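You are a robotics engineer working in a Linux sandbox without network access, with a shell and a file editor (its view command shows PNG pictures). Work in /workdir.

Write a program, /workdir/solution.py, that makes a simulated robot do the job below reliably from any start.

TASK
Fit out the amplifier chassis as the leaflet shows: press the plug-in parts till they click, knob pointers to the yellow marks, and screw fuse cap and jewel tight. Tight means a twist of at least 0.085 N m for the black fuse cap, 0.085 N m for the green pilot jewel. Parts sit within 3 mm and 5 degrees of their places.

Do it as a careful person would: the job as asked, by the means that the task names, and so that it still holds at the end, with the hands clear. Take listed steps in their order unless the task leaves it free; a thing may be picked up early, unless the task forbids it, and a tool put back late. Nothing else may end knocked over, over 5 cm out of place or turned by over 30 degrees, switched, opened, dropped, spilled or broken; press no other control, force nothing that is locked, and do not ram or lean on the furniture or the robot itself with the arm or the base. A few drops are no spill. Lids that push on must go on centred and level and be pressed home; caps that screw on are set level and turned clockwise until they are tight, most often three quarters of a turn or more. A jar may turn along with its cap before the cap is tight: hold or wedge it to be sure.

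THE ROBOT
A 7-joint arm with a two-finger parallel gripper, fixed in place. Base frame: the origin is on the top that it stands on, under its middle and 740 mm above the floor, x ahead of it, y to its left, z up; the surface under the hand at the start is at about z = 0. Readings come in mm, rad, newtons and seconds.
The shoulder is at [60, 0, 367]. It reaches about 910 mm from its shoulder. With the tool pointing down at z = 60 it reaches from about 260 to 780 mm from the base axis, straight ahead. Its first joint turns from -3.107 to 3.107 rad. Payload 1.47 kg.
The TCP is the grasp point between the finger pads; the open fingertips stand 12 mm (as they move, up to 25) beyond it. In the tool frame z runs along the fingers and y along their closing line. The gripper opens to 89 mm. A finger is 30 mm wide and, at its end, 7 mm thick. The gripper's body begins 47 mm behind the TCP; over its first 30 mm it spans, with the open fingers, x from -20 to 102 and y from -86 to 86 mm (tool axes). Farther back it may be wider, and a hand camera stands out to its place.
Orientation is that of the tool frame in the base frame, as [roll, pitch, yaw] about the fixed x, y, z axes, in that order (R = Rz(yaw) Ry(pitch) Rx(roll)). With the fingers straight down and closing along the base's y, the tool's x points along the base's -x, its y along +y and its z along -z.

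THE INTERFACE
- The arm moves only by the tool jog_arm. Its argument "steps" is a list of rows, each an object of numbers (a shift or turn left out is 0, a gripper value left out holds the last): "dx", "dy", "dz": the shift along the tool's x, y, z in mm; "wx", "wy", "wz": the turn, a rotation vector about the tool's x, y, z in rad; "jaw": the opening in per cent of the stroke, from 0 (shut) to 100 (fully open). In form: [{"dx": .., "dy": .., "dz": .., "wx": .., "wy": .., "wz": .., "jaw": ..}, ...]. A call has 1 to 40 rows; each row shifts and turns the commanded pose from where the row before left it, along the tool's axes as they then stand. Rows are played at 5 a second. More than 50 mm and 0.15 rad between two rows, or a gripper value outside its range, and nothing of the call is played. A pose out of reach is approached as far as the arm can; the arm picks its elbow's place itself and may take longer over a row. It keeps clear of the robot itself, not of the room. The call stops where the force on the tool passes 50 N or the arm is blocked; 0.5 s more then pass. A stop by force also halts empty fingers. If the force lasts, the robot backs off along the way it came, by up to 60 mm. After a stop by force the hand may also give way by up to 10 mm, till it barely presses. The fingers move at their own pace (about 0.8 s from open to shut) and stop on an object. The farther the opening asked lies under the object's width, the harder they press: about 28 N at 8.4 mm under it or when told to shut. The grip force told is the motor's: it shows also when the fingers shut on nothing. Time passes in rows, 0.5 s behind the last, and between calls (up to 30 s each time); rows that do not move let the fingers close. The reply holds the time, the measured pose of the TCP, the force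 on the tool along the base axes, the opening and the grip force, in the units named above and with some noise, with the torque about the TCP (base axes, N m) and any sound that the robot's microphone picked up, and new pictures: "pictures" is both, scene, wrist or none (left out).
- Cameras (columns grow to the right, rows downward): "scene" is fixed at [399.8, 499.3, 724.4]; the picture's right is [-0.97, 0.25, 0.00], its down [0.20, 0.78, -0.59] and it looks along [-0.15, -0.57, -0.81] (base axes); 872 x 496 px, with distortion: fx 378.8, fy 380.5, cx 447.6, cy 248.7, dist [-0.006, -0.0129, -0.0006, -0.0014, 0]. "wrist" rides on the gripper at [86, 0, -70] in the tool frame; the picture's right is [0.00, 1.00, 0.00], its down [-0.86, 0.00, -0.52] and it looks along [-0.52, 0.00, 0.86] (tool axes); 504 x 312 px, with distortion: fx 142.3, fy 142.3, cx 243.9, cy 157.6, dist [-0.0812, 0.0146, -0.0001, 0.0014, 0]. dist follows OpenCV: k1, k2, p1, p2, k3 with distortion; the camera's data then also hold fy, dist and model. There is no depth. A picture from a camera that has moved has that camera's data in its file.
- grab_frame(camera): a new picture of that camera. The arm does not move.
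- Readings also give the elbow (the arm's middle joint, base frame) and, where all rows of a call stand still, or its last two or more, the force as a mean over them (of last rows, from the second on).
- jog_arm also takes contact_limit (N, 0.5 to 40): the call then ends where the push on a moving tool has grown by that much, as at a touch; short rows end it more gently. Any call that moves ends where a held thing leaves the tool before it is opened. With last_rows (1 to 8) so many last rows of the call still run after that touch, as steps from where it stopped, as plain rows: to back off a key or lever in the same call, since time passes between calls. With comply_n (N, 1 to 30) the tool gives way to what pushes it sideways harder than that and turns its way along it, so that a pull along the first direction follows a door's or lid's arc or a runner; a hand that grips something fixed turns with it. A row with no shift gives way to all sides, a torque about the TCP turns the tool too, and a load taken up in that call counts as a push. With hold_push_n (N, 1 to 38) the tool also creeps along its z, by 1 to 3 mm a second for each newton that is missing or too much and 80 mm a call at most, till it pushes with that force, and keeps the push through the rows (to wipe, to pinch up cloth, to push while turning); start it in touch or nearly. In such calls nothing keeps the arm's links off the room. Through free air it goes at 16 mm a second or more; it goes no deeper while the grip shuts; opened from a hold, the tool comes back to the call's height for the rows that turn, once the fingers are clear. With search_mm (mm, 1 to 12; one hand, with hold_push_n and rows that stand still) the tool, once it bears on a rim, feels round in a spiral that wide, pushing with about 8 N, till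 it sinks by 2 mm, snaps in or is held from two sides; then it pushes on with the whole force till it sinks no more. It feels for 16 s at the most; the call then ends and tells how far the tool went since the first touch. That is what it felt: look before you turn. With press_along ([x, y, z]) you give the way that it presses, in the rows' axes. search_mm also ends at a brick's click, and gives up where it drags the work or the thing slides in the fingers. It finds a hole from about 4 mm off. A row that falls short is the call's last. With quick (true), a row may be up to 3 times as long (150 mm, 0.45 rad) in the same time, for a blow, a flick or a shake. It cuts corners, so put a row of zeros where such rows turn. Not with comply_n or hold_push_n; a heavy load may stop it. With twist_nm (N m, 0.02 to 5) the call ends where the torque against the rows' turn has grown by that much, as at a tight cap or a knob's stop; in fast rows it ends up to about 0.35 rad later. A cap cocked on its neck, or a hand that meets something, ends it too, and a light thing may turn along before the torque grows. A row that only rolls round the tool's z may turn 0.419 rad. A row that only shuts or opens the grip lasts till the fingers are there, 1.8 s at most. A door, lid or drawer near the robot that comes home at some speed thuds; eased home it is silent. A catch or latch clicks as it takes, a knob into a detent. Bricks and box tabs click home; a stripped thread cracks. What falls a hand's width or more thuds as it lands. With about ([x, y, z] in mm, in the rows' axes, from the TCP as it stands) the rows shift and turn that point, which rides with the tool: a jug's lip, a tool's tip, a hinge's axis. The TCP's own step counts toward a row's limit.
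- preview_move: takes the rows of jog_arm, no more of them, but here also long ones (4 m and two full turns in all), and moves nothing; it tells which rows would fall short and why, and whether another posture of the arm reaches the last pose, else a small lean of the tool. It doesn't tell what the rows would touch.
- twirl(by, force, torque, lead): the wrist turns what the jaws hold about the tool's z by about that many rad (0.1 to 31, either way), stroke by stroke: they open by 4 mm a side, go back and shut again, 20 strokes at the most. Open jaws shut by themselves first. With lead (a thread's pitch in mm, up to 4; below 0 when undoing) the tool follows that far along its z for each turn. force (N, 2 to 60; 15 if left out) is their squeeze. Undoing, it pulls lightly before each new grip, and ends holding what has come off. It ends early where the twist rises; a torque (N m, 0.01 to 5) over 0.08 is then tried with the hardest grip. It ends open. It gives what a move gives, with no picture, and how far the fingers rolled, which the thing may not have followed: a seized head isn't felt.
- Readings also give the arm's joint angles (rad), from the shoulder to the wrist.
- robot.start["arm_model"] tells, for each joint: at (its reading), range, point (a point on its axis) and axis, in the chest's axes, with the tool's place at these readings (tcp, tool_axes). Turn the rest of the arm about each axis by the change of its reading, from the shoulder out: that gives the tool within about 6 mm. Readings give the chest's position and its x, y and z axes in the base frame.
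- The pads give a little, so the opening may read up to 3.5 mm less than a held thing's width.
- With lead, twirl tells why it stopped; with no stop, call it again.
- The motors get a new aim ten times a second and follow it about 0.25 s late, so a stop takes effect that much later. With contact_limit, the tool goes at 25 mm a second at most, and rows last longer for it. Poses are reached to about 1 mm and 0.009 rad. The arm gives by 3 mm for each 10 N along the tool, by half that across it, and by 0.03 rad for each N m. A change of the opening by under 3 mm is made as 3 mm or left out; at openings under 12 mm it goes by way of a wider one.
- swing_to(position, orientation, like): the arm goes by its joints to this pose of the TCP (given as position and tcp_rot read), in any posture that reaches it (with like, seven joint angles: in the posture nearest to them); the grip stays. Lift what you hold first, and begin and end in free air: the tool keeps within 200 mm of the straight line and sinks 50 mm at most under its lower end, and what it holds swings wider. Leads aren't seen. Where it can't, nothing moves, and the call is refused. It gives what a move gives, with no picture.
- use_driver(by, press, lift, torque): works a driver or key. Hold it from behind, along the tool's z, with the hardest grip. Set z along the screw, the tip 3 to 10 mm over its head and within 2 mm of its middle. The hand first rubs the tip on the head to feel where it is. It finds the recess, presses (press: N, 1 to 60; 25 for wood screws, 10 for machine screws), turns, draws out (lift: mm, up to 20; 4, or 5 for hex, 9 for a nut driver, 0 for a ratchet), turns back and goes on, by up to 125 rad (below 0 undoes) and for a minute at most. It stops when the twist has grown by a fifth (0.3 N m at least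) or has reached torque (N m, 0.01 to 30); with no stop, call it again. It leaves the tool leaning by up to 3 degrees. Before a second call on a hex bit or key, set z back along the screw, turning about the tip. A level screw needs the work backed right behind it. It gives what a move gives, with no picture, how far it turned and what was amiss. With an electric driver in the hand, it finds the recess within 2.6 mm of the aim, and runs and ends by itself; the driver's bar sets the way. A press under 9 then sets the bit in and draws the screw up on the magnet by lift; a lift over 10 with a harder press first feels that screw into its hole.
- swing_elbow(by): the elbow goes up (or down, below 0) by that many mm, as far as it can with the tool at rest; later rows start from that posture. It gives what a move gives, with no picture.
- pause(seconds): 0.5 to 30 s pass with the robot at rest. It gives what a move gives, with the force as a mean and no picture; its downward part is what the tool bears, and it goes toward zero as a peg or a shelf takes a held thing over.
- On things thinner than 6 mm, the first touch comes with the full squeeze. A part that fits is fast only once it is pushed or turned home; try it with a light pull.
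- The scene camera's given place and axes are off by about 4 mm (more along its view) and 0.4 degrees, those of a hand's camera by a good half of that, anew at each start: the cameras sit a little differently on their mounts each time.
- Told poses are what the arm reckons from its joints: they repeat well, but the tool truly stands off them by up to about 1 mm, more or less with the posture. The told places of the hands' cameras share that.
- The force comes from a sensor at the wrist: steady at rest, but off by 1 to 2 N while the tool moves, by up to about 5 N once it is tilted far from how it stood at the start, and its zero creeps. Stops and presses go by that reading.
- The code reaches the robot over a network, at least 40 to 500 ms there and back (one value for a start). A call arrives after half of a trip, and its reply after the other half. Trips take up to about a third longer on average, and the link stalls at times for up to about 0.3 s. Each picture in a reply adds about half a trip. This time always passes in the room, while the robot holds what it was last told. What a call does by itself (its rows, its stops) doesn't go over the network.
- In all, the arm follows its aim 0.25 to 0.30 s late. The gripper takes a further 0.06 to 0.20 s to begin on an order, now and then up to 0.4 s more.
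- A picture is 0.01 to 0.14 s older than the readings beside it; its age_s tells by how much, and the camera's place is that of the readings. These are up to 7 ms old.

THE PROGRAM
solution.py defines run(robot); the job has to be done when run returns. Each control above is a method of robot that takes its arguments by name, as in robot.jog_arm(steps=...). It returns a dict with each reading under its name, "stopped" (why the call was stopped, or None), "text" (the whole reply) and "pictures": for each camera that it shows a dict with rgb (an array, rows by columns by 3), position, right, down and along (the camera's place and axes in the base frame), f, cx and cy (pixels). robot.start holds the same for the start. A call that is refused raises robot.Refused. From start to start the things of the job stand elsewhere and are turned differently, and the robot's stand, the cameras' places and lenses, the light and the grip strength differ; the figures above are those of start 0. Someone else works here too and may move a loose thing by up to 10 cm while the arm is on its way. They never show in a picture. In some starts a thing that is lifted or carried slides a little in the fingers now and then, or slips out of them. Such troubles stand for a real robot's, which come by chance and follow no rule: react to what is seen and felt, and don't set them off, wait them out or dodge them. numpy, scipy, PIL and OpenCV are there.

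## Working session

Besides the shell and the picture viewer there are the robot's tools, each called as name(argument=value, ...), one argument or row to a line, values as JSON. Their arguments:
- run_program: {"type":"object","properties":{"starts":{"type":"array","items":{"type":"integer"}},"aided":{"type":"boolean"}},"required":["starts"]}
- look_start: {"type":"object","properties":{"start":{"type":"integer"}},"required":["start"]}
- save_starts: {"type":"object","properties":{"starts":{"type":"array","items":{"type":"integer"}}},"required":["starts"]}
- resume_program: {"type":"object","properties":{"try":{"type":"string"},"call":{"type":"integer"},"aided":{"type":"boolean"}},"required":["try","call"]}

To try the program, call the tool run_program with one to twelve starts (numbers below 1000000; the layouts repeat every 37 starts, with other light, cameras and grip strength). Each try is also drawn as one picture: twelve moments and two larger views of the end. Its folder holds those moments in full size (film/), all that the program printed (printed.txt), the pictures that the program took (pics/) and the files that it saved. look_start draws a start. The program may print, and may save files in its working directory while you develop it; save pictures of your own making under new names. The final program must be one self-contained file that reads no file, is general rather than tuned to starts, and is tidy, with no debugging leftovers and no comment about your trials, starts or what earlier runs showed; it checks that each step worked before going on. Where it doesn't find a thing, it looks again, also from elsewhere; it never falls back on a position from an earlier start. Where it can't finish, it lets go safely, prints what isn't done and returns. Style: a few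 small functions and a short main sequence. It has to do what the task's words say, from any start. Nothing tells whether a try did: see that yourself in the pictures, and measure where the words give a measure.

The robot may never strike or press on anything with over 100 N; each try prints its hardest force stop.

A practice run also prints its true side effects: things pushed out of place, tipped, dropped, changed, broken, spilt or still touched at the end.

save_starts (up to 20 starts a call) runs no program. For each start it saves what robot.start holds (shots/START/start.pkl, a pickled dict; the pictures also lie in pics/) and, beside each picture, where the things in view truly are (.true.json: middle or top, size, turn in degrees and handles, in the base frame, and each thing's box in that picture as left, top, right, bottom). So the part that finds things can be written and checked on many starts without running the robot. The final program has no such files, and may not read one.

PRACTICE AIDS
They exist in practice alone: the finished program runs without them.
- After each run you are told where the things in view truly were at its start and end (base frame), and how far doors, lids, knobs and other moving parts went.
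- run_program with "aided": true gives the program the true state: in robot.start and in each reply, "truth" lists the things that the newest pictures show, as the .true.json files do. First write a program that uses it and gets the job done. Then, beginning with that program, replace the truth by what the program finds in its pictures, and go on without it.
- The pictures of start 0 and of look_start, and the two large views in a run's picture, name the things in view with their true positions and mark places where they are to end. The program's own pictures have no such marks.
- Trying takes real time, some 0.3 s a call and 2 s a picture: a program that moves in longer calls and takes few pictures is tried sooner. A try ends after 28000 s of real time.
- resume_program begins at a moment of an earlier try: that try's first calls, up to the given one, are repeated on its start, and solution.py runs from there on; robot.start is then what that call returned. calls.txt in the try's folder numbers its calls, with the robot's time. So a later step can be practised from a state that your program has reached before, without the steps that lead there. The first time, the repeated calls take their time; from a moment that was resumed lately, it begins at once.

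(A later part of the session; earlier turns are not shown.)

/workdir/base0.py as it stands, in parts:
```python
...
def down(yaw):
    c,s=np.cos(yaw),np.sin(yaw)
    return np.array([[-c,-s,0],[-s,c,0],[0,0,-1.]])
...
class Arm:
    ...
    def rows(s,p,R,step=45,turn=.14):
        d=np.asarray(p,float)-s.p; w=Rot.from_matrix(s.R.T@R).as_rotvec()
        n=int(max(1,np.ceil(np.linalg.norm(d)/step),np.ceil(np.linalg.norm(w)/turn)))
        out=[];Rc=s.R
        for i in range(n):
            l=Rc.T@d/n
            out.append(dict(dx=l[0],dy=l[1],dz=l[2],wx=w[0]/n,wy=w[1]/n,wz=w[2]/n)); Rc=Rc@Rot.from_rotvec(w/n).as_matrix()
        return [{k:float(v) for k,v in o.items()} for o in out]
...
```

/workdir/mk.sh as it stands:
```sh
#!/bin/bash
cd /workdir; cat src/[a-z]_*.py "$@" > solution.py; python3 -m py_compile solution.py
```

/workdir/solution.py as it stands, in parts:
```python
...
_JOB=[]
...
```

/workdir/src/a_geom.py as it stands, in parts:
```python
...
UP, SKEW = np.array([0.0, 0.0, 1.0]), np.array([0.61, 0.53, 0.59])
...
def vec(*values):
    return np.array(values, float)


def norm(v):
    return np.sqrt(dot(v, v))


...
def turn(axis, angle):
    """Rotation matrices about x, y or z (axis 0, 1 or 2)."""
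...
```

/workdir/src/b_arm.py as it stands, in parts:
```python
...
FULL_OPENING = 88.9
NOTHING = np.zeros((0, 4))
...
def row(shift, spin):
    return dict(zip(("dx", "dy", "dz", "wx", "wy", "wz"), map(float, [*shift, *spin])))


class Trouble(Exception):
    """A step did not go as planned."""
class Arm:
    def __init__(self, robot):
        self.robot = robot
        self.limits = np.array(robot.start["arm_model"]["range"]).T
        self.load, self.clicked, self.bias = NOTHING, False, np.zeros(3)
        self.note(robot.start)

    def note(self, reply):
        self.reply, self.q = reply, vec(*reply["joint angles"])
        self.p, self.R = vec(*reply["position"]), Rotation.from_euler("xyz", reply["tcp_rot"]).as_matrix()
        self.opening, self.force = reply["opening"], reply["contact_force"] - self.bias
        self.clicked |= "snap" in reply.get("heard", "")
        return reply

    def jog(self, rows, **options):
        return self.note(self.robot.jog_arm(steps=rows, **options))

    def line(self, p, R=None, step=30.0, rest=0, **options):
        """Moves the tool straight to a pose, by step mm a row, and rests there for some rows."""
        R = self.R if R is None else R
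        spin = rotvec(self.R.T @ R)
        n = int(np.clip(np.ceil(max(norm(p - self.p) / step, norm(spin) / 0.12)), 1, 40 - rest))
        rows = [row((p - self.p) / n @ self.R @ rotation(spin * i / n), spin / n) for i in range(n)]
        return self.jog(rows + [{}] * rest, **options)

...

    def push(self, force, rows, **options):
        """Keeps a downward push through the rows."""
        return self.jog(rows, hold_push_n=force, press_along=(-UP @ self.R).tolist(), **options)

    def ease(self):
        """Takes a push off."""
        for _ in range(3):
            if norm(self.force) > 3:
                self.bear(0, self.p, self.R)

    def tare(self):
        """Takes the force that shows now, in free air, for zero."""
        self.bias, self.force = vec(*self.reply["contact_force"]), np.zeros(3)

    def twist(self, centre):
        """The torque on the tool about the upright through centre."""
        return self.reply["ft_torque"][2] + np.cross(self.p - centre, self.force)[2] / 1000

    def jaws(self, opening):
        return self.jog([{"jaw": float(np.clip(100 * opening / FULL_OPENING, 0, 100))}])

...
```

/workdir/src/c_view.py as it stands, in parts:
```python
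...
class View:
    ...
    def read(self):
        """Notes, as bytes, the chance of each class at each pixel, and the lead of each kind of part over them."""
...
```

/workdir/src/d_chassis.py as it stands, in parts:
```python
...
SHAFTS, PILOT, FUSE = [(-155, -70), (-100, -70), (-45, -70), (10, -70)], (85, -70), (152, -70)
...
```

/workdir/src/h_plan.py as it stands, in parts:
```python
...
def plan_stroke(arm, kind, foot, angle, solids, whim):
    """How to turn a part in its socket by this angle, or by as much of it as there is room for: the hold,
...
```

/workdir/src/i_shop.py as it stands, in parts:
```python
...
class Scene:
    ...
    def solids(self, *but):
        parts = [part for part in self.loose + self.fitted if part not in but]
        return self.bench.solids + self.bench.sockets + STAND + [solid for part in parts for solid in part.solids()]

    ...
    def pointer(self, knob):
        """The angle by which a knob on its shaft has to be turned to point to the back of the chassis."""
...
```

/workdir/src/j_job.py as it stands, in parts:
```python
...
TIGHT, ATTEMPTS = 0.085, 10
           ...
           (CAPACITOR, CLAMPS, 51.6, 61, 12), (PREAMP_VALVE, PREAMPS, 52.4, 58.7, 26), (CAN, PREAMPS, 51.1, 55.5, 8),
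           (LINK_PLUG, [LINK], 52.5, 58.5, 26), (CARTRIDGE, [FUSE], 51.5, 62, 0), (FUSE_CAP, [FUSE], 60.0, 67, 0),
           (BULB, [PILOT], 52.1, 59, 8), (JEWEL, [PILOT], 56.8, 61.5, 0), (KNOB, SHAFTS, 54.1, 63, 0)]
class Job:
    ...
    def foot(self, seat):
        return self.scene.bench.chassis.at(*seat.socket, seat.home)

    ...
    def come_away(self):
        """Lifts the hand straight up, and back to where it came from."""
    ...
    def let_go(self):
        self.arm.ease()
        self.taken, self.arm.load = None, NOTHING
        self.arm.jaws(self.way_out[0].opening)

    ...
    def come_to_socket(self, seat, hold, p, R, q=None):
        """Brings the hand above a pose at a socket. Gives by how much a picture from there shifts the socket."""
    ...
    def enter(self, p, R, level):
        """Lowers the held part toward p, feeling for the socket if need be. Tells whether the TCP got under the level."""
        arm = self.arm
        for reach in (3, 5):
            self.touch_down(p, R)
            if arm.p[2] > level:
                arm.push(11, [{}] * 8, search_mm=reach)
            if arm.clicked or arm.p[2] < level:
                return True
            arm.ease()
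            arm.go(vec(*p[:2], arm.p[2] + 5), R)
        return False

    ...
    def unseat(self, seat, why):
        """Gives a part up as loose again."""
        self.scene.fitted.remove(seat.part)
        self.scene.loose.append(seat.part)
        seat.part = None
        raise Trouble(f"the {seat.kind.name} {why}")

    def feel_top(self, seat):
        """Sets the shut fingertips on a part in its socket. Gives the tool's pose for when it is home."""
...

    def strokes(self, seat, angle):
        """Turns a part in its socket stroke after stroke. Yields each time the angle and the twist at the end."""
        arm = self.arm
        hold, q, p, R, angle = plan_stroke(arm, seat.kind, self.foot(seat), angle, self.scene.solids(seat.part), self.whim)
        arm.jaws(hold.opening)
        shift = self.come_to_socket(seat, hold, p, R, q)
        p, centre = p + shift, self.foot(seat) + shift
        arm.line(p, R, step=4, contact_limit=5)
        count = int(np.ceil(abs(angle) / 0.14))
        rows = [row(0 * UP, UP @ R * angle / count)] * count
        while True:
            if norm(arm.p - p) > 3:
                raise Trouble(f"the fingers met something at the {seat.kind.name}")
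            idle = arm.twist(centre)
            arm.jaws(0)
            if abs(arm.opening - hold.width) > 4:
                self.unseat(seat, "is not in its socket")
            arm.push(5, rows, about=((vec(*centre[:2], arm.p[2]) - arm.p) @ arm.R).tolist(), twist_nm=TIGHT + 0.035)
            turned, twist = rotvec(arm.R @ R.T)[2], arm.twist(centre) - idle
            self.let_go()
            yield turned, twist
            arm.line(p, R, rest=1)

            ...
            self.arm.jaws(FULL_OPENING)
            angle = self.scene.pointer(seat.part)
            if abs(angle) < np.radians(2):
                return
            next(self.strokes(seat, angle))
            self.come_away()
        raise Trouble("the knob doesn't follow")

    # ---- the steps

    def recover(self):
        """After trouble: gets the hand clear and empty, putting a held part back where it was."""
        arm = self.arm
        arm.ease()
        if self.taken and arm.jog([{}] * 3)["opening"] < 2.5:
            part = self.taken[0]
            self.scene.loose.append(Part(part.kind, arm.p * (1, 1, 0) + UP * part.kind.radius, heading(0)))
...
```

View /workdir/v/a.png

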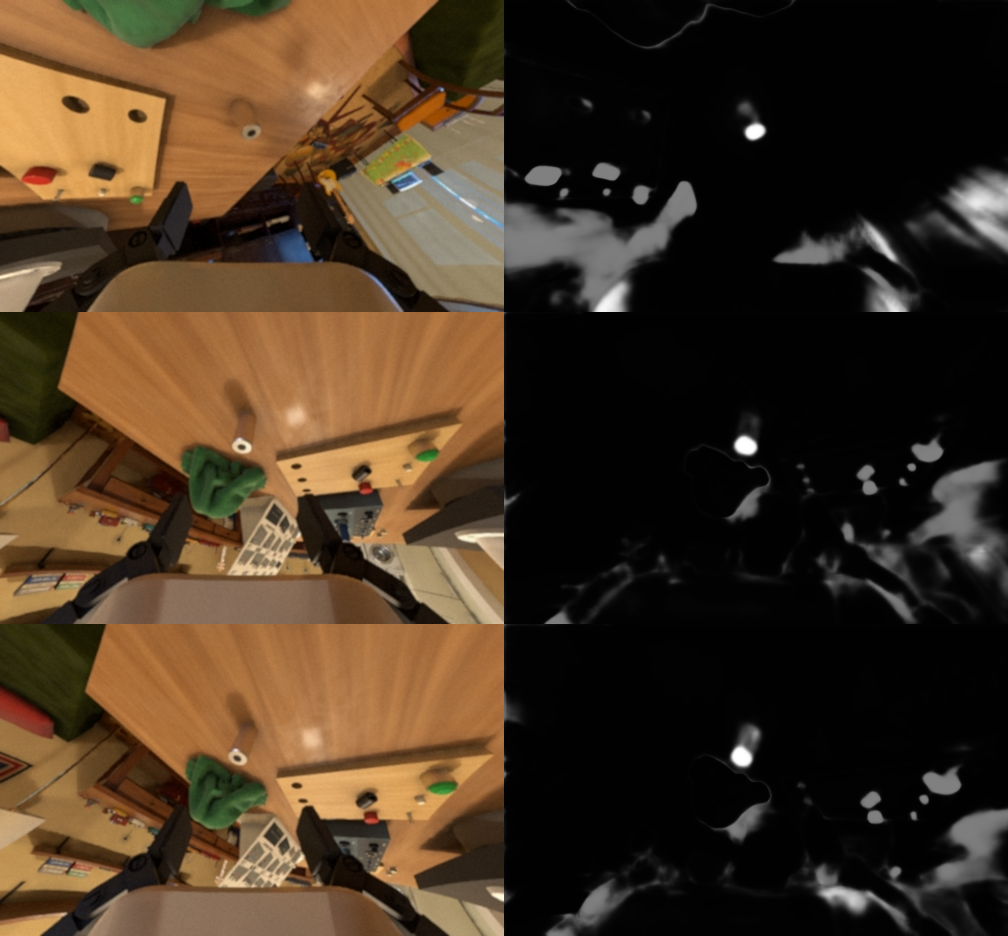

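```bash
cd /workdir; export OMP_NUM_THREADS=1 OPENBLAS_NUM_THREADS=1; cat > ed.py <<'E'
def sub(f,a,b):
    f='src/'+f if not f.startswith(('src/','/')) and f[1]=='_' else f
    s=open(f).read(); assert s.count(a)==1,(f,a,s.count(a)); open(f,'w').write(s.replace(a,b))
def between(f,a,b,new):
    f='src/'+f if not f.startswith(('src/','/')) and f[1]=='_' else f
    s=open(f).read(); i=s.index(a); j=s.index(b,i) if b else len(s); open(f,'w').write(s[:i]+new+s[j:])
E
python3 - <<'E'
from ed import *
sub('b_arm.py','''    def ease(self):''','''    def roll(self, angle, centre, step, rest=0, **options):
        """Turns the tool about the upright through centre, by step rad a row, and rests for some rows."""
        count, pivot = int(np.ceil(abs(angle) / step)), (centre - self.p) * (1, 1, 0) @ self.R
        return self.jog([row(0 * UP, UP @ self.R * angle / count)] * count + [{}] * rest, about=pivot.tolist(), **options)

    def ease(self):''')
between('b_arm.py','    def push(self','    def roll(self','''    def pushing(self, force):
        """The options of a call that keeps a downward push."""
        return dict(hold_push_n=force, press_along=(-UP @ self.R).tolist())

''')
sub('j_job.py','arm.push(11, [{}] * 8, search_mm=reach)','arm.jog([{}] * 8, search_mm=reach, **arm.pushing(11))')
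sub('j_job.py','(FUSE_CAP, [FUSE], 60.0, 67, 0)','(FUSE_CAP, [FUSE], 61.0, 67.5, 0)')
between('j_job.py','    def strokes(self','    # ---- the steps','''    def come_to_turn(self, seat, angle):
        """Brings the open fingers down round a part in its socket. Gives the tool's pose there,
        the part's axis and how much of the angle there is room to turn."""
        hold, q, p, R, angle = plan_stroke(self.arm, seat.kind, self.foot(seat), angle, self.scene.solids(seat.part), self.whim)
        self.arm.jaws(hold.opening)
        shift = self.come_to_socket(seat, hold, p, R, q)
        self.arm.line(p + shift, R, step=4, contact_limit=5)
        if norm(self.arm.p - p - shift) > 3:
            raise Trouble(f"the fingers met something at the {seat.kind.name}")
        return (p + shift, R), self.foot(seat) + shift, angle

    def regrip(self, seat, pose):
        """Takes a new hold of a part in its socket, at the beginning of a stroke."""
        arm, hold = self.arm, self.way_out[0]
        if arm.opening < hold.opening - 3:
            arm.jaws(hold.opening)
            arm.line(*pose, rest=1)
        arm.tare()
        arm.jaws(0)
        if abs(arm.opening - hold.width) > 4:
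            self.unseat(seat, "is not in its socket")

    def tighten(self, centre, stroke):
        """Turns the held cap on by small steps. Tells whether it came to resist with more than the twist asked for."""
        for _ in range(int(min(abs(stroke), 0.8) / 0.02)):
            self.arm.roll(-0.02, centre, 0.02, rest=2)
            if self.arm.twist(centre) > TIGHT + 0.04:
                return True
        return False

    def screw(self, seat):
        """Screws a cap on, stroke by stroke, until it is tight, and checks that it is down."""
        arm, (pose, centre, stroke) = self.arm, self.come_to_turn(seat, -2.0)
        for _ in range(int(10 * np.pi / abs(stroke))):
            self.regrip(seat, pose)
            if arm.roll(stroke, centre, 0.08, twist_nm=0.07, **arm.pushing(4))["stopped"]:
                self.regrip(seat, pose)
                if self.tighten(centre, stroke):
                    break
        else:
            self.unseat(seat, "doesn't take the thread")
        arm.jaws(self.way_out[0].opening)
        self.come_away()
        p, _ = self.feel_top(seat)
        proud = arm.p[2] - p[2]
        self.come_away()
        if proud > 1.8:
            raise Trouble(f"the {seat.kind.name} jams")

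    def align(self, seat):
        """Turns a knob until its pointer is at the mark."""
        for _ in range(8):
            self.arm.jaws(FULL_OPENING)
            angle = self.scene.pointer(seat.part)
            if abs(angle) < np.radians(2):
                return
            pose, centre, stroke = self.come_to_turn(seat, angle)
            for turned in np.arange(0, abs(angle) - 1e-3, abs(stroke)):
                self.regrip(seat, pose)
                self.arm.roll(np.sign(angle) * min(abs(stroke), abs(angle) - turned), centre, 0.12, rest=2, twist_nm=0.12)
            self.let_go()
            self.come_away()
        raise Trouble("the knob doesn't follow")

''')
sub('b_arm.py','self.load, self.clicked, self.bias = NOTHING, False, np.zeros(3)','self.load, self.clicked, self.bias = NOTHING, False, np.zeros(6)')
sub('b_arm.py','''        self.opening, self.force = reply["opening"], reply["contact_force"] - self.bias
''','''        self.opening, self.wrench = reply["opening"], np.r_[reply["contact_force"], reply["ft_torque"]]
        self.force, self.torque = np.split(self.wrench - self.bias, 2)
''')
between('b_arm.py','    def tare(self','    def jaws(self','''    def tare(self):
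        """Takes the force and torque that show now, with nothing touched, for zero."""
        self.bias, self.force, self.torque = self.wrench, np.zeros(3), np.zeros(3)

    def twist(self, centre):
        """The torque on the tool about the upright through centre."""
        return self.torque[2] + np.cross(self.p - centre, self.force)[2] / 1000

''')
E
cat > spy.py <<'E'

import pickle as _pickle, time as _time, sys as _sys, os as _os, resource as _res, traceback as _tb
np.set_printoptions(precision=1,suppress=True,linewidth=170)
_S=int(_os.getcwd().split('start')[-1]); _N=[-1]; _T0=_time.time()
_OUT=open('trace.txt','w',buffering=1); _PK=open('spy.pk','wb'); _JOB=[]
exec(open('/workdir/cfg.py').read())
class _Limit(BaseException): pass
def _say(*a): print(f'[{_N[0]}]',*a,file=_OUT)
def _keep(name,a,r,**more):
    r=dict(r,**more); r.pop('text',None)
    if r.get('pictures'): r['pictures']={k:dict(v,rgb=cv2.imencode('.png',v['rgb'])[1]) for k,v in r['pictures'].items() if k=='wrist'}
    _pickle.dump((_N[0],name,a,r),_PK); _PK.flush()
def _belief(s): return ([(p.kind.name,p.middle,p.axis,p.sureness) for p in s.loose],[(p.kind.name,p.middle,p.axis) for p in s.fitted],s.bench and s.bench.chassis.pose)
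class _Spy:
    def __init__(s,robot): s._r=robot; s.start=robot.start; s.Refused=robot.Refused; _N[0]+=1; _keep('start',{},robot.start)
    def __getattr__(s,name):
        def call(**a):
            if _time.time()-_T0>60*_MINUTES: raise _Limit
            _N[0]+=1
            try: r=getattr(s._r,name)(**a)
            except s.Refused as e: _keep(name,a,{'refused':str(e)}); _say('REFUSED',name,'' if 'no way' in str(e) else str(e)[:150]); raise
            more=dict(mount=_JOB[0].scene.mount,load=_JOB[0].arm.load,why=[_sys._getframe(k).f_code.co_name for k in(2,3,4,5)],belief=_belief(_JOB[0].scene)) if name=='grab_frame' else {}
            _keep(name,a,r,wall=_time.time()-_T0,**more); st=r.get('stopped') or ''
            if 'search_mm' in a: _say('~search',a['search_mm'],np.array(r.get('the tool went since the first touch',0)),r.get('heard',''),'' if 'sank and bears' in st else st[:70])
            elif 'twist_nm' in a: _say('~turn',f"F{norm(vec(*r['contact_force'][:2])):.0f}",'STOP' if st else '',r.get('heard',''))
            elif r.get('heard') or st and 'as much as was asked' not in st: _say('~' if not st and r['heard']=='snap' else '##',r.get('heard',''),st[:90],*([np.array(r['position'])] if st else []))
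            return r
        return call
def _d(x):
    if isinstance(x,Part): return f'<{x.kind.name} {x.middle} {"up" if x.axis[2]>.999 else np.round(x.axis,2).tolist()} s{x.sureness:.2f} v{getattr(x,"vote",0):.1f}>'
    if isinstance(x,Seat): return f'[{x.kind.name} {x.socket}]'
    if isinstance(x,Hold): return f'(lean {np.degrees(np.arctan2(x.R[2,0],-x.R[2,2])):.0f} w{x.width:.1f} o{x.opening:.0f} s{getattr(x,"shift","end")} h{getattr(x,"height",0):.0f} r{x.risk:.1f})'
    if isinstance(x,np.ndarray) and x.shape==(3,3): return f'tilt{np.degrees(np.arccos(-x[2,2])):.0f}'
    if isinstance(x,float): return f'{x:.3f}'
    return str(x)
def _trace(cls,*names):
    for name in names:
        def wrapper(self,*a,_f=getattr(cls,name),_n=name,**k):
            if _n in('take','put','fit','make_room'): _say(_n,*map(_d,a))
            if _n in('insert','press','screw','align','tighten'): _say('~'+_n)
            try: r=_f(self,*a,**k)
            except Trouble as e:
                if not hasattr(e,'said'): e.said=1; _say('!!',_n,e)
                raise
            if _n=='survey': _say('survey',self.bench.chassis.pose.round(3).tolist(),np.round(self.bench.scores,2).astype(float).round(2).tolist(),len(self.loose),*('\n      '+_d(p) for p in self.loose))
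            elif _n=='examine': _say('examine',_d(r))
            elif _n=='pointer': _say(f'~ptr{np.degrees(r):.1f}')
            elif _n=='touch_down': _say(f'~T{r:.1f}'); _keep('touch',{},dict(aim=a[0],p=self.arm.p,R=self.arm.R))
            elif _n=='come_to_socket': _say(f'~sh{norm(r):.1f}')
            elif _n=='come_to_turn': _say(f'~stroke{r[2]:.2f}',_d(r[0][1]))
            if _n in('survey','examine'): _keep('belief',{},dict(belief=_belief(self)))
            return r
        setattr(cls,name,wrapper)
_trace(Job,'take','put','fit','insert','press','screw','align','make_room','come_to_socket','touch_down','feel_top','fetch','recover','tighten','come_to_turn')
_trace(Scene,'survey','examine','pointer')
_bear=Arm.bear
def _b(self,force,p,R):
    r=_bear(self,force,p,R); d=self.p-p
    if force: _say(f'~{d[2]:.1f}/{self.force[2]:.0f}'+(f'(d{norm(d[:2]):.1f})' if norm(d[:2])>1.5 else ''))
    return r
Arm.bear=_b
_twist=Arm.twist
def _t(self,c): r=_twist(self,c); _say(f'~{100*r:.0f}'); return r
Arm.twist=_t
_init=Job.__init__
def _new(self,robot): _init(self,robot); _JOB.append(self); _setup(self)
Job.__init__=_new
_run=run
def run(robot):
    global print
    _p=print
    try: _run(_Spy(robot))
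    except _Limit: _say('!! LIMIT'); print('LIMIT')
    except Exception: _say('!! CRASH',_tb.format_exc()); print('CRASH')
    finally: _say('end',f'{(_time.time()-_T0)/60:.0f} min, cpu {_time.process_time():.0f} s, rss {_res.getrusage(0).ru_maxrss//1024} MB')
E
cat > cfg.py <<'E'
_MINUTES=32
def _setup(job):
    first=job.seats[11:]
    if _S%2: first=first[5:7]+first[:5]+first[7:]
    job.seats=first+job.seats[:11]
    fit=job.fit
    job.fit=lambda seat: seat in first and (fit(seat) or True)
ATTEMPTS=3
E
cat > tr.sh <<'E'
#!/bin/bash
grep -v '^      <' $1 | python3 -c "
import sys,re
out=''
for l in sys.stdin:
    l=re.sub(r'\s+',' ',l.rstrip()); m=re.match(r'\[\d+\] ~ ?(.*)',l)
    out+=' '+m[1] if m else '\n'+l[:${2:-200}]
print(out)"
E
./mk.sh spy.py; free -m
```

```text
               total        used        free      shared  buff/cache   available
Mem:            3984         324        3494          13         391        3660
Swap:              0           0           0
```

run_program(
  starts=[1,2,3,4,5,7,10,13,18,24],
  aided=true,
)

```text
start 1: the program ran to its end; ended at 1350 s after 690 calls; force stops 0; side effects: none; picture: runs/030_start1/film.png
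truly, at the start (base frame, mm): amplifier chassis middle [258.0, 82.0, 51.0], turned -93.0 degrees; blue filter capacitor middle [318.0, -173.0, 49.0], turned -90.0 degrees; blue filter capacitor middle [399.0, -357.0, 31.0], turned -90.0 degrees; white cartridge fuse middle [197.0, -173.0, 21.0], turned -90.0 degrees; black-based output valve middle [382.0, -173.0, 53.0], turned -90.0 degrees; black-based output valve middle [382.0, -230.0, 53.0], turned -90.0 degrees; brown-based rectifier valve middle [297.0, -400.0, 18.0], turned -113.0 degrees; preamp valve middle [464.0, 467.0, 10.0], turned 57.0 degrees; screening can middle [440.0, 422.0, 14.0], turned 167.0 degrees; preamp valve middle [318.0, 390.0, 41.0], turned -90.0 degrees; screening can middle [382.0, 390.0, 50.0], turned -90.0 degrees; preamp valve middle [318.0, 333.0, 41.0], turned -90.0 degrees; screening can middle [382.0, 333.0, 50.0], turned -90.0 degrees; cream pointer knob middle [257.0, 447.0, 28.0], turned -55.0 degrees; cream pointer knob middle [276.0, 310.0, 28.0], turned -82.0 degrees; cream pointer knob middle [130.0, 374.0, 10.0], turned 134.0 degrees
truly, at the end (base frame, mm): amplifier chassis middle [258.0, 82.0, 51.0], turned -93.0 degrees; blue filter capacitor middle [318.0, -173.0, 49.0], turned -90.0 degrees; blue filter capacitor middle [399.0, -357.0, 31.0], turned -90.0 degrees; black-based output valve middle [382.0, -173.0, 53.0], turned -90.0 degrees; black-based output valve middle [382.0, -230.0, 53.0], turned -90.0 degrees; brown-based rectifier valve middle [297.0, -400.0, 18.0], turned -113.0 degrees; preamp valve middle [464.0, 467.0, 10.0], turned 57.0 degrees; screening can middle [440.0, 422.0, 14.0], turned 167.0 degrees; preamp valve middle [318.0, 390.0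, 41.0], turned -90.0 degrees; screening can middle [382.0, 390.0, 50.0], turned -90.0 degrees; preamp valve middle [318.0, 333.0, 41.0], turned -90.0 degrees; screening can middle [382.0, 333.0, 50.0], turned -90.0 degrees; cream pointer knob middle [197.0, 240.0, 65.0], turned -93.0 degrees; cream pointer knob middle [190.0, 131.0, 65.0], turned -94.0 degrees; cream pointer knob middle [187.0, 76.0, 65.0], turned -93.0 degrees; cream pointer knob middle [193.0, 186.0, 65.0], turned -91.0 degrees
Trouble with the fuse cap: the fingers met something at the fuse cap.
Trouble with the fuse cap: the fingers met something at the fuse cap.
Trouble with the fuse cap: the fingers met something at the fuse cap.
Trouble with the jewel: the jewel jams.
Trouble with the jewel: the fingers met something at the jewel.
Trouble with the jewel: the jewel jams.
Not done: output valve, output valve, rectifier valve, capacitor, capacitor, preamp valve, preamp valve, preamp valve, screening can, screening can, screening can

start 2: the program ran to its end; ended at 1505 s after 752 calls; force stops 0; side effects: none; picture: runs/030_start2/film.png
truly, at the start (base frame, mm): amplifier chassis middle [318.0, -64.0, 51.0], turned -135.0 degrees; blue filter capacitor middle [189.0, -261.0, 49.0], turned 54.0 degrees; blue filter capacitor middle [95.0, -461.0, 31.0], turned 17.0 degrees; black-based output valve middle [218.0, -322.0, 53.0], turned -135.0 degrees; black-based output valve middle [178.0, -362.0, 53.0], turned -135.0 degrees; brown-based rectifier valve middle [-5.0, -405.0, 18.0], turned -24.0 degrees; preamp valve middle [755.0, 109.0, 11.0], turned -94.0 degrees; screening can middle [657.0, 144.0, 32.0], turned 108.0 degrees; preamp valve middle [571.0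, 122.0, 41.0], turned -135.0 degrees; screening can middle [614.0, 103.0, 32.0], turned 94.0 degrees; preamp valve middle [496.0, 52.0, 11.0], turned 133.0 degrees; screening can middle [553.0, 5.0, 28.0], turned -151.0 degrees; cream pointer knob middle [569.0, 205.0, 28.0], turned -100.0 degrees; cream pointer knob middle [488.0, 124.0, 28.0], turned -155.0 degrees; cream pointer knob middle [499.0, 231.0, 28.0], turned -29.0 degrees; cream pointer knob middle [399.0, 206.0, 10.0], turned -25.0 degrees
truly, at the end (base frame, mm): amplifier chassis middle [346.0, -80.0, 51.0], turned -142.0 degrees; blue filter capacitor middle [189.0, -261.0, 49.0], turned 54.0 degrees; blue filter capacitor middle [95.0, -461.0, 31.0], turned 17.0 degrees; black-based output valve middle [218.0, -322.0, 53.0], turned -135.0 degrees; black-based output valve middle [178.0, -362.0, 53.0], turned -135.0 degrees; brown-based rectifier valve middle [-5.0, -405.0, 18.0], turned -24.0 degrees; preamp valve middle [755.0, 109.0, 11.0], turned -94.0 degrees; screening can middle [657.0, 144.0, 32.0], turned 108.0 degrees; preamp valve middle [571.0, 122.0, 41.0], turned -135.0 degrees; screening can middle [614.0, 103.0, 32.0], turned 94.0 degrees; preamp valve middle [498.0, 52.0, 11.0], turned -143.0 degrees; screening can middle [554.0, -1.0, 14.0], turned 46.0 degrees; cream pointer knob middle [383.0, 36.0, 65.0], turned -142.0 degrees; cream pointer knob middle [339.0, 2.0, 65.0], turned -141.0 degrees; cream pointer knob middle [426.0, 70.0, 65.0], turned -141.0 degrees; cream pointer knob middle [296.0, -32.0, 66.0], turned 170.0 degrees
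Trouble with the fuse: there is no free way for the arm.
Trouble with the fuse cap: the fuse cap can't be made out.
Trouble with the fuse cap: the fuse cap can't be made out.
Trouble with the fuse cap: the fuse cap can't be made out.
Trouble with the jewel: the jewel doesn't take the thread.
Trouble with the jewel: the jewel is not where it was seen.
Trouble with the jewel: the jewel is not where it was seen.
Trouble with the knob: the knob is not in its socket.
Trouble with the knob: the knob is not where it was seen.
Trouble with the knob: the chassis is not to be found.
Not done: output valve, output valve, rectifier valve, capacitor, capacitor, preamp valve, preamp valve, preamp valve, screening can, screening can, screening can

start 3: the program ran to its end; ended at 1494 s after 734 calls; force stops 1, the hardest at 115 N; side effects: none; picture: runs/030_start3/film.png
truly, at the start (base frame, mm): amplifier chassis middle [346.0, -110.0, 51.0], turned -133.0 degrees; blue filter capacitor middle [174.0, -263.0, 49.0], turned -97.0 degrees; blue filter capacitor middle [78.0, -451.0, 31.0], turned -57.0 degrees; white cartridge fuse middle [88.0, -191.0, 21.0], turned -135.0 degrees; black-based output valve middle [218.0, -322.0, 53.0], turned -135.0 degrees; black-based output valve middle [178.0, -362.0, 53.0], turned -135.0 degrees; brown-based rectifier valve middle [138.0, -402.0, 56.0], turned -135.0 degrees; preamp valve middle [612.0, 162.0, 41.0], turned -135.0 degrees; screening can middle [675.0, 174.0, 14.0], turned 65.0 degrees; preamp valve middle [571.0, 122.0, 41.0], turned -135.0 degrees; screening can middle [601.0, 88.0, 32.0], turned 6.0 degrees; preamp valve middle [531.0, 81.0, 41.0], turned -135.0 degrees; screening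 can middle [576.0, 36.0, 50.0], turned -135.0 degrees; cream pointer knob middle [569.0, 205.0, 28.0], turned -100.0 degrees; cream pointer knob middle [488.0, 124.0, 28.0], turned -155.0 degrees; cream pointer knob middle [530.0, 309.0, 10.0], turned 97.0 degrees
truly, at the end (base frame, mm): amplifier chassis middle [348.0, -111.0, 51.0], turned -134.0 degrees; blue filter capacitor middle [175.0, -264.0, 49.0], turned -97.0 degrees; blue filter capacitor middle [78.0, -451.0, 31.0], turned -57.0 degrees; black-based output valve middle [219.0, -323.0, 53.0], turned -135.0 degrees; black-based output valve middle [179.0, -363.0, 53.0], turned -135.0 degrees; brown-based rectifier valve middle [138.0, -403.0, 56.0], turned -135.0 degrees; preamp valve middle [612.0, 162.0, 41.0], turned -135.0 degrees; screening can middle [675.0, 174.0, 14.0], turned 65.0 degrees; preamp valve middle [571.0, 122.0, 41.0], turned -135.0 degrees; screening can middle [607.0, 97.0, 32.0], turned 57.0 degrees; preamp valve middle [531.0, 81.0, 41.0], turned -135.0 degrees; screening can middle [576.0, 36.0, 50.0], turned -135.0 degrees; cream pointer knob middle [406.0, 49.0, 65.0], turned -135.0 degrees; cream pointer knob middle [367.0, 10.0, 65.0], turned -134.0 degrees; cream pointer knob middle [329.0, -30.0, 65.0], turned -133.0 degrees; cream pointer knob middle [291.0, -69.0, 65.0], turned -134.0 degrees
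Trouble with the knob: the arm the force on the tool passed its limit at 115 N (the readings are from after the stop); the commanded pose is now the measured one.
Trouble with the jewel: the jewel doesn't enter its socket.
Not done: output valve, output valve, rectifier valve, capacitor, capacitor, preamp valve, preamp valve, preamp valve, screening can, screening can, screening can

start 4: the program ran to its end; ended at 1891 s after 927 calls; force stops 1, the hardest at 143 N; side effects: none; picture: runs/030_start4/film.png
truly, at the start (base frame, mm): amplifier chassis middle [270.0, 280.0, 51.0], turned -90.0 degrees; blue filter capacitor middle [325.0, 39.0, 49.0], turned 28.0 degrees; blue filter capacitor middle [384.0, -170.0, 31.0], turned -90.0 degrees; white cartridge fuse middle [197.0, 27.0, 21.0], turned -90.0 degrees; black-based output valve middle [413.0, 104.0, 16.0], turned -78.0 degrees; black-based output valve middle [382.0, -30.0, 53.0], turned -90.0 degrees; brown-based rectifier valve middle [382.0, -87.0, 56.0], turned -90.0 degrees; preamp valve middle [431.0, 585.0, 11.0], turned 90.0 degrees; screening can middle [431.0, 717.0, 14.0], turned 11.0 degrees; preamp valve middle [331.0, 487.0, 11.0], turned -16.0 degrees; screening can middle [382.0, 590.0, 50.0], turned -90.0 degrees; preamp valve middle [318.0, 533.0, 41.0], turned -90.0 degrees; screening can middle [382.0, 533.0, 50.0], turned -90.0 degrees; cream pointer knob middle [257.0, 647.0, 28.0], turned -55.0 degrees; cream pointer knob middle [225.0, 508.0, 28.0], turned -161.0 degrees; cream pointer knob middle [142.0, 645.0, 10.0], turned -121.0 degrees
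truly, at the end (base frame, mm): amplifier chassis middle [299.0, 286.0, 51.0], turned -97.0 degrees; blue filter capacitor middle [325.0, 39.0, 49.0], turned 28.0 degrees; blue filter capacitor middle [384.0, -170.0, 31.0], turned -90.0 degrees; black-based output valve middle [413.0, 104.0, 16.0], turned -78.0 degrees; black-based output valve middle [382.0, -30.0, 53.0], turned -90.0 degrees; brown-based rectifier valve middle [382.0, -87.0, 56.0], turned -90.0 degrees; preamp valve middle [431.0, 585.0, 11.0], turned 90.0 degrees; screening can middle [431.0, 717.0, 14.0], turned 11.0 degrees; preamp valve middle [331.0, 487.0, 11.0], turned -104.0 degrees; screening can middle [382.0, 590.0, 50.0], turned -90.0 degrees; preamp valve middle [318.0, 533.0, 41.0], turned -90.0 degrees; screening can middle [382.0, 533.0, 50.0], turned -90.0 degrees; cream pointer knob middle [248.0, 448.0, 66.0], turned -169.0 degrees; cream pointer knob middle [241.0, 394.0, 66.0], turned 147.0 degrees; cream pointer knob middle [235.0, 339.0, 66.0], turned -159.0 degrees; cream pointer knob middle [228.0, 285.0, 65.0], turned -98.0 degrees
Trouble with the fuse cap: the fuse cap has moved.
Trouble with the knob: the knob doesn't follow.
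Trouble with the knob: the knob's pointer doesn't show.
Trouble with the knob: the knob's pointer doesn't show.
Trouble with the knob: the knob's pointer doesn't show.
Trouble with the knob: the knob's pointer doesn't show.
Trouble with the knob: the knob's pointer doesn't show.
Trouble with the knob: the arm the force on the tool passed its limit at 143 N (the readings are from after the stop); the commanded pose is now the measured one.
Trouble with the knob: the fingers met something at the knob.
Trouble with the knob: the fingers met something at the knob.
Not done: output valve, output valve, rectifier valve, capacitor, capacitor, preamp valve, preamp valve, preamp valve, screening can, screening can, screening can

start 5: the program ran to its end; ended at 1674 s after 896 calls; force stops 0; side effects: none; picture: runs/030_start5/film.png
truly, at the start (base frame, mm): amplifier chassis middle [270.0, 180.0, 51.0], turned -90.0 degrees; blue filter capacitor middle [332.0, -125.0, 49.0], turned 143.0 degrees; blue filter capacitor middle [251.0, -200.0, 49.0], turned 61.0 degrees; white cartridge fuse middle [197.0, -73.0, 21.0], turned -90.0 degrees; black-based output valve middle [413.0, 1.0, 16.0], turned -67.0 degrees; black-based output valve middle [382.0, -130.0, 53.0], turned -90.0 degrees; brown-based rectifier valve middle [398.0, -243.0, 18.0], turned -121.0 degrees; preamp valve middle [454.0, 506.0, 11.0], turned -147.0 degrees; screening can middle [449.0, 610.0, 14.0], turned 41.0 degrees; preamp valve middle [318.0, 490.0, 41.0], turned -90.0 degrees; screening can middle [382.0, 490.0, 50.0], turned -90.0 degrees; preamp valve middle [348.0, 390.0, 11.0], turned -12.0 degrees; screening can middle [403.0, 408.0, 32.0], turned 73.0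 degrees; cream pointer knob middle [257.0, 547.0, 28.0], turned -55.0 degrees; cream pointer knob middle [244.0, 422.0, 28.0], turned 104.0 degrees; cream pointer knob middle [115.0, 550.0, 12.0], turned -10.0 degrees
truly, at the end (base frame, mm): amplifier chassis middle [278.0, 182.0, 51.0], turned -93.0 degrees; blue filter capacitor middle [332.0, -125.0, 49.0], turned 143.0 degrees; blue filter capacitor middle [251.0, -200.0, 49.0], turned 61.0 degrees; white cartridge fuse middle [203.0, 8.0, 55.0], turned 19.0 degrees; black-based output valve middle [413.0, 1.0, 16.0], turned -67.0 degrees; black-based output valve middle [382.0, -130.0, 53.0], turned -90.0 degrees; brown-based rectifier valve middle [398.0, -243.0, 18.0], turned -121.0 degrees; preamp valve middle [454.0, 506.0, 11.0], turned -147.0 degrees; screening can middle [449.0, 610.0, 14.0], turned 41.0 degrees; preamp valve middle [318.0, 490.0, 41.0], turned -90.0 degrees; screening can middle [382.0, 490.0, 50.0], turned -90.0 degrees; preamp valve middle [348.0, 390.0, 11.0], turned -12.0 degrees; screening can middle [404.0, 412.0, 32.0], turned 72.0 degrees; cream pointer knob middle [216.0, 341.0, 66.0], turned -32.0 degrees; cream pointer knob middle [193.0, 282.0, 62.0], turned -32.0 degrees; cream pointer knob middle [207.0, 176.0, 66.0], turned -93.0 degrees
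Trouble with the knob: the fingers met something at the knob.
Trouble with the knob: the fingers met something at the knob.
Trouble with the knob: the fingers met something at the knob.
Trouble with the knob: the knob's pointer doesn't show.
Trouble with the knob: the knob's pointer doesn't show.
Trouble with the knob: the knob's pointer doesn't show.
Trouble with the fuse: the fuse is not in its socket.
Trouble with the fuse: the fuse is not where it was seen.
Trouble with the fuse: no fuse is to be seen.
Trouble with the jewel: the jewel doesn't take the thread.
Trouble with the jewel: the jewel is not where it was seen.
Trouble with the jewel: the jewel has moved.
LIMIT

start 7: the program ran to its end; ended at 1756 s after 762 calls; force stops 0; side effects: none; picture: runs/030_start7/film.png
truly, at the start (base frame, mm): amplifier chassis middle [270.0, 280.0, 51.0], turned -90.0 degrees; blue filter capacitor middle [396.0, 35.0, 49.0], turned 96.0 degrees; blue filter capacitor middle [327.0, -134.0, 31.0], turned 169.0 degrees; white cartridge fuse middle [197.0, 27.0, 21.0], turned -90.0 degrees; black-based output valve middle [413.0, 88.0, 16.0], turned 128.0 degrees; black-based output valve middle [382.0, -30.0, 53.0], turned -90.0 degrees; brown-based rectifier valve middle [394.0, -196.0, 18.0], turned -121.0 degrees; preamp valve middle [329.0, 726.0, 11.0], turned 150.0 degrees; screening can middle [390.0, 733.0, 14.0], turned -65.0 degrees; preamp valve middle [318.0, 590.0, 41.0], turned -90.0 degrees; screening can middle [382.0, 590.0, 50.0], turned -90.0 degrees; preamp valve middle [318.0, 533.0, 41.0], turned -90.0 degrees; screening can middle [382.0, 533.0, 50.0], turned -90.0 degrees; cream pointer knob middle [257.0, 647.0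, 28.0], turned -55.0 degrees; cream pointer knob middle [257.0, 533.0, 28.0], turned -110.0 degrees; cream pointer knob middle [139.0, 637.0, 10.0], turned -7.0 degrees
truly, at the end (base frame, mm): amplifier chassis middle [292.0, 289.0, 51.0], turned -96.0 degrees; blue filter capacitor middle [396.0, 35.0, 49.0], turned 96.0 degrees; blue filter capacitor middle [327.0, -134.0, 31.0], turned 169.0 degrees; white cartridge fuse middle [132.0, 128.0, 3.0], turned 6.0 degrees; black-based output valve middle [413.0, 88.0, 16.0], turned 128.0 degrees; black-based output valve middle [382.0, -30.0, 53.0], turned -90.0 degrees; brown-based rectifier valve middle [394.0, -196.0, 18.0], turned -121.0 degrees; preamp valve middle [329.0, 726.0, 11.0], turned 150.0 degrees; screening can middle [390.0, 733.0, 14.0], turned -65.0 degrees; preamp valve middle [318.0, 590.0, 41.0], turned -90.0 degrees; screening can middle [382.0, 590.0, 50.0], turned -90.0 degrees; preamp valve middle [318.0, 533.0, 41.0], turned -90.0 degrees; screening can middle [382.0, 533.0, 50.0], turned -90.0 degrees; cream pointer knob middle [234.0, 396.0, 66.0], turned 66.0 degrees; cream pointer knob middle [240.0, 451.0, 65.0], turned -96.0 degrees; cream pointer knob middle [227.0, 342.0, 66.0], turned 158.0 degrees
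Trouble with the knob: the fingers met something at the knob.
Trouble with the knob: the knob's pointer doesn't show.
Trouble with the knob: the knob's pointer doesn't show.
Trouble with the fuse: the fuse is not in its socket.
Trouble with the fuse: the fuse is not where it was seen.
Trouble with the fuse: no fuse is to be seen.
Trouble with the fuse cap: there is no free way for the arm.
Trouble with the fuse cap: there is no free way for the arm.
Trouble with the fuse cap: the fuse cap can't be made out.
Trouble with the jewel: the jewel has moved.
Trouble with the knob: the knob's pointer doesn't show.
Trouble with the knob: the knob's pointer doesn't show.
Trouble with the knob: the knob's pointer doesn't show.
Not done: output valve, output valve, rectifier valve, capacitor, capacitor, preamp valve, preamp valve, preamp valve, screening can, screening can, screening can

start 10: the program ran to its end; ended at 1627 s after 899 calls; force stops 0; side effects: none; picture: runs/030_start10/film.png
truly, at the start (base frame, mm): amplifier chassis middle [245.0, 175.0, 51.0], turned -95.0 degrees; blue filter capacitor middle [307.0, -126.0, 49.0], turned 53.0 degrees; blue filter capacitor middle [409.0, -252.0, 31.0], turned 121.0 degrees; white cartridge fuse middle [197.0, -73.0, 21.0], turned -90.0 degrees; black-based output valve middle [382.0, -73.0, 53.0], turned -90.0 degrees; black-based output valve middle [382.0, -130.0, 53.0], turned -90.0 degrees; brown-based rectifier valve middle [272.0, -298.0, 18.0], turned -19.0 degrees; preamp valve middle [443.0, 605.0, 11.0], turned 31.0 degrees; screening can middle [385.0, 631.0, 14.0], turned 32.0 degrees; preamp valve middle [318.0, 490.0, 41.0], turned -90.0 degrees; screening can middle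 [382.0, 490.0, 50.0], turned -90.0 degrees; preamp valve middle [318.0, 433.0, 41.0], turned -90.0 degrees; screening can middle [422.0, 391.0, 14.0], turned -48.0 degrees; cream pointer knob middle [257.0, 547.0, 28.0], turned -55.0 degrees; cream pointer knob middle [177.0, 408.0, 28.0], turned -30.0 degrees; cream pointer knob middle [101.0, 444.0, 10.0], turned -49.0 degrees
truly, at the end (base frame, mm): amplifier chassis middle [245.0, 175.0, 51.0], turned -95.0 degrees; blue filter capacitor middle [308.0, -126.0, 49.0], turned 53.0 degrees; black-based output valve middle [383.0, -73.0, 53.0], turned -90.0 degrees; black-based output valve middle [383.0, -130.0, 53.0], turned -90.0 degrees; brown-based rectifier valve middle [272.0, -298.0, 18.0], turned -19.0 degrees; preamp valve middle [443.0, 605.0, 11.0], turned 31.0 degrees; screening can middle [385.0, 631.0, 14.0], turned 32.0 degrees; preamp valve middle [318.0, 490.0, 41.0], turned -90.0 degrees; screening can middle [382.0, 490.0, 50.0], turned -90.0 degrees; preamp valve middle [318.0, 433.0, 41.0], turned -90.0 degrees; screening can middle [422.0, 391.0, 14.0], turned -48.0 degrees; cream pointer knob middle [257.0, 547.0, 28.0], turned -55.0 degrees; cream pointer knob middle [177.0, 408.0, 28.0], turned -30.0 degrees; cream pointer knob middle [101.0, 444.0, 10.0], turned -49.0 degrees; cream pointer knob middle [215.0, 629.0, 12.0], turned -92.0 degrees; red link plug middle [223.0, 22.0, 72.0], turned -38.0 degrees
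Trouble with the link plug: the link plug is not in its socket.
Trouble with the link plug: the link plug is not where it was seen.
Trouble with the link plug: no link plug is to be seen.
LIMIT

start 13: the program ran to its end; ended at 1593 s after 815 calls; force stops 0; side effects: none; picture: runs/030_start13/film.png
truly, at the start (base frame, mm): amplifier chassis middle [248.0, 128.0, 51.0], turned -90.0 degrees; blue filter capacitor middle [410.0, -64.0, 31.0], turned 7.0 degrees; blue filter capacitor middle [349.0, -292.0, 31.0], turned 106.0 degrees; white cartridge fuse middle [197.0, -123.0, 21.0], turned -90.0 degrees; black-based output valve middle [382.0, -123.0, 53.0], turned -90.0 degrees; black-based output valve middle [382.0, -180.0, 53.0], turned -90.0 degrees; brown-based rectifier valve middle [382.0, -237.0, 56.0], turned -90.0 degrees; preamp valve middle [320.0, 558.0, 11.0], turned 35.0 degrees; screening can middle [391.0, 597.0, 14.0], turned -68.0 degrees; preamp valve middle [318.0, 438.0, 41.0], turned -90.0 degrees; screening can middle [400.0, 435.0, 32.0], turned 145.0 degrees; preamp valve middle [319.0, 381.0, 41.0], turned -90.0 degrees; screening can middle [387.0, 361.0, 32.0], turned -100.0 degrees; cream pointer knob middle [257.0, 495.0, 28.0], turned -55.0 degrees; cream pointer knob middle [258.0, 381.0, 28.0], turned -110.0 degrees; cream pointer knob middle [123.0, 496.0, 10.0], turned -143.0 degrees
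truly, at the end (base frame, mm): amplifier chassis middle [248.0, 128.0, 51.0], turned -90.0 degrees; blue filter capacitor middle [410.0, -64.0, 31.0], turned 7.0 degrees; blue filter capacitor middle [349.0, -292.0, 31.0], turned 106.0 degrees; black-based output valve middle [382.0, -123.0, 53.0], turned -90.0 degrees; black-based output valve middle [382.0, -180.0, 53.0], turned -90.0 degrees; brown-based rectifier valve middle [382.0, -237.0, 56.0], turned -90.0 degrees; preamp valve middle [320.0, 558.0, 11.0], turned 35.0 degrees; screening can middle [391.0, 597.0, 14.0], turned -68.0 degrees; preamp valve middle [318.0, 438.0, 41.0], turned -90.0 degrees; screening can middle [400.0, 435.0, 32.0], turned 145.0 degrees; preamp valve middle [319.0, 381.0, 41.0], turned -90.0 degrees; screening can middle [387.0, 361.0, 32.0], turned -100.0 degrees; cream pointer knob middle [177.0, 228.0, 65.0], turned -91.0 degrees; cream pointer knob middle [177.0, 283.0, 65.0], turned -91.0 degrees; cream pointer knob middle [177.0, 173.0, 66.0], turned -131.0 degrees; cream pointer knob middle [124.0, 412.0, 10.0], turned 145.0 degrees
Trouble with the fuse cap: the fingers met something at the fuse cap.
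Trouble with the fuse cap: the fingers met something at the fuse cap.
LIMIT

start 18: the program ran to its end; ended at 1618 s after 834 calls; force stops 0; side effects: none; picture: runs/030_start18/film.png
truly, at the start (base frame, mm): amplifier chassis middle [259.0, 79.0, 51.0], turned -93.0 degrees; blue filter capacitor middle [329.0, -193.0, 49.0], turned 42.0 degrees; blue filter capacitor middle [355.0, -365.0, 31.0], turned 130.0 degrees; black-based output valve middle [382.0, -173.0, 53.0], turned -90.0 degrees; black-based output valve middle [382.0, -230.0, 53.0], turned -90.0 degrees; brown-based rectifier valve middle [253.0, -381.0, 18.0], turned -170.0 degrees; preamp valve middle [441.0, 489.0, 11.0], turned 111.0 degrees; screening can middle [382.0, 503.0, 14.0], turned 99.0 degrees; preamp valve middle [318.0, 390.0, 41.0], turned -90.0 degrees; screening can middle [400.0, 390.0, 32.0], turned 116.0 degrees; preamp valve middle [318.0, 333.0, 41.0], turned -90.0 degrees; screening can middle [384.0, 324.0, 32.0], turned 14.0 degrees; cream pointer knob middle [257.0, 447.0, 28.0], turned -55.0 degrees; cream pointer knob middle [185.0, 293.0, 12.0], turned -24.0 degrees; cream pointer knob middle [117.0, 369.0, 10.0], turned -139.0 degrees; cream pointer knob middle [144.0, 418.0, 10.0], turned -166.0 degrees
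truly, at the end (base frame, mm): amplifier chassis middle [259.0, 78.0, 51.0], turned -93.0 degrees; blue filter capacitor middle [329.0, -193.0, 49.0], turned 42.0 degrees; blue filter capacitor middle [355.0, -365.0, 31.0], turned 130.0 degrees; black-based output valve middle [382.0, -173.0, 53.0], turned -90.0 degrees; black-based output valve middle [382.0, -230.0, 53.0], turned -90.0 degrees; brown-based rectifier valve middle [253.0, -381.0, 18.0], turned -171.0 degrees; preamp valve middle [441.0, 489.0, 11.0], turned 111.0 degrees; screening can middle [382.0, 503.0, 14.0], turned 99.0 degrees; preamp valve middle [319.0, 390.0, 41.0], turned -90.0 degrees; screening can middle [401.0, 390.0, 32.0], turned 116.0 degrees; preamp valve middle [318.0, 333.0, 41.0], turned -90.0 degrees; screening can middle [384.0, 324.0, 32.0], turned 14.0 degrees; cream pointer knob middle [195.0, 236.0, 65.0], turned -94.0 degrees; cream pointer knob middle [167.0, 292.0, 12.0], turned 167.0 degrees; cream pointer knob middle [191.0, 126.0, 65.0], turned -93.0 degrees; cream pointer knob middle [193.0, 181.0, 65.0], turned -93.0 degrees
Trouble with the fuse cap: the fuse cap doesn't enter its socket.
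Trouble with the knob: the fingers didn't get the knob.
Trouble with the knob: the knob is not where it was seen.
Trouble with the knob: the knob has moved.
Not done: output valve, output valve, rectifier valve, capacitor, capacitor, preamp valve, preamp valve, preamp valve, screening can, screening can, screening can

start 24: the program ran to its end; ended at 1566 s after 905 calls; force stops 0; side effects: none; picture: runs/030_start24/film.png
truly, at the start (base frame, mm): amplifier chassis middle [263.0, 127.0, 51.0], turned -94.0 degrees; blue filter capacitor middle [252.0, -176.0, 49.0], turned -39.0 degrees; blue filter capacitor middle [194.0, -310.0, 31.0], turned 42.0 degrees; white cartridge fuse middle [147.0, -123.0, 21.0], turned -90.0 degrees; black-based output valve middle [332.0, -123.0, 53.0], turned -90.0 degrees; black-based output valve middle [332.0, -180.0, 53.0], turned -90.0 degrees; brown-based rectifier valve middle [332.0, -237.0, 56.0], turned -90.0 degrees; preamp valve middle [398.0, 511.0, 11.0], turned 140.0 degrees; screening can middle [371.0, 570.0, 14.0], turned 130.0 degrees; preamp valve middle [268.0, 440.0, 41.0], turned -90.0 degrees; screening can middle [332.0, 440.0, 50.0], turned -90.0 degrees; preamp valve middle [268.0, 383.0, 41.0], turned -90.0 degrees; screening can middle [332.0, 383.0, 50.0], turned -90.0 degrees; cream pointer knob middle [207.0, 497.0, 28.0], turned -55.0 degrees; cream pointer knob middle [207.0, 383.0, 28.0], turned -110.0 degrees; cream pointer knob middle [138.0, 462.0, 28.0], turned -61.0 degrees
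truly, at the end (base frame, mm): amplifier chassis middle [264.0, 128.0, 51.0], turned -94.0 degrees; blue filter capacitor middle [252.0, -176.0, 49.0], turned -39.0 degrees; blue filter capacitor middle [194.0, -310.0, 31.0], turned 42.0 degrees; black-based output valve middle [332.0, -123.0, 53.0], turned -90.0 degrees; black-based output valve middle [332.0, -180.0, 53.0], turned -90.0 degrees; brown-based rectifier valve middle [332.0, -237.0, 56.0], turned -90.0 degrees; preamp valve middle [398.0, 511.0, 11.0], turned 140.0 degrees; screening can middle [371.0, 570.0, 14.0], turned 130.0 degrees; preamp valve middle [268.0, 440.0, 41.0], turned -90.0 degrees; screening can middle [332.0, 440.0, 50.0], turned -90.0 degrees; preamp valve middle [268.0, 383.0, 41.0], turned -90.0 degrees; screening can middle [332.0, 383.0, 50.0], turned -90.0 degrees; cream pointer knob middle [205.0, 287.0, 66.0], turned -51.0 degrees; cream pointer knob middle [207.0, 383.0, 28.0], turned -110.0 degrees; cream pointer knob middle [138.0, 462.0, 28.0], turned -61.0 degrees; cream pointer knob middle [80.0, 417.0, 10.0], turned -99.0 degrees
Trouble with the fuse cap: the fingers met something at the fuse cap.
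Trouble with the fuse cap: the fingers met something at the fuse cap.
LIMIT
```

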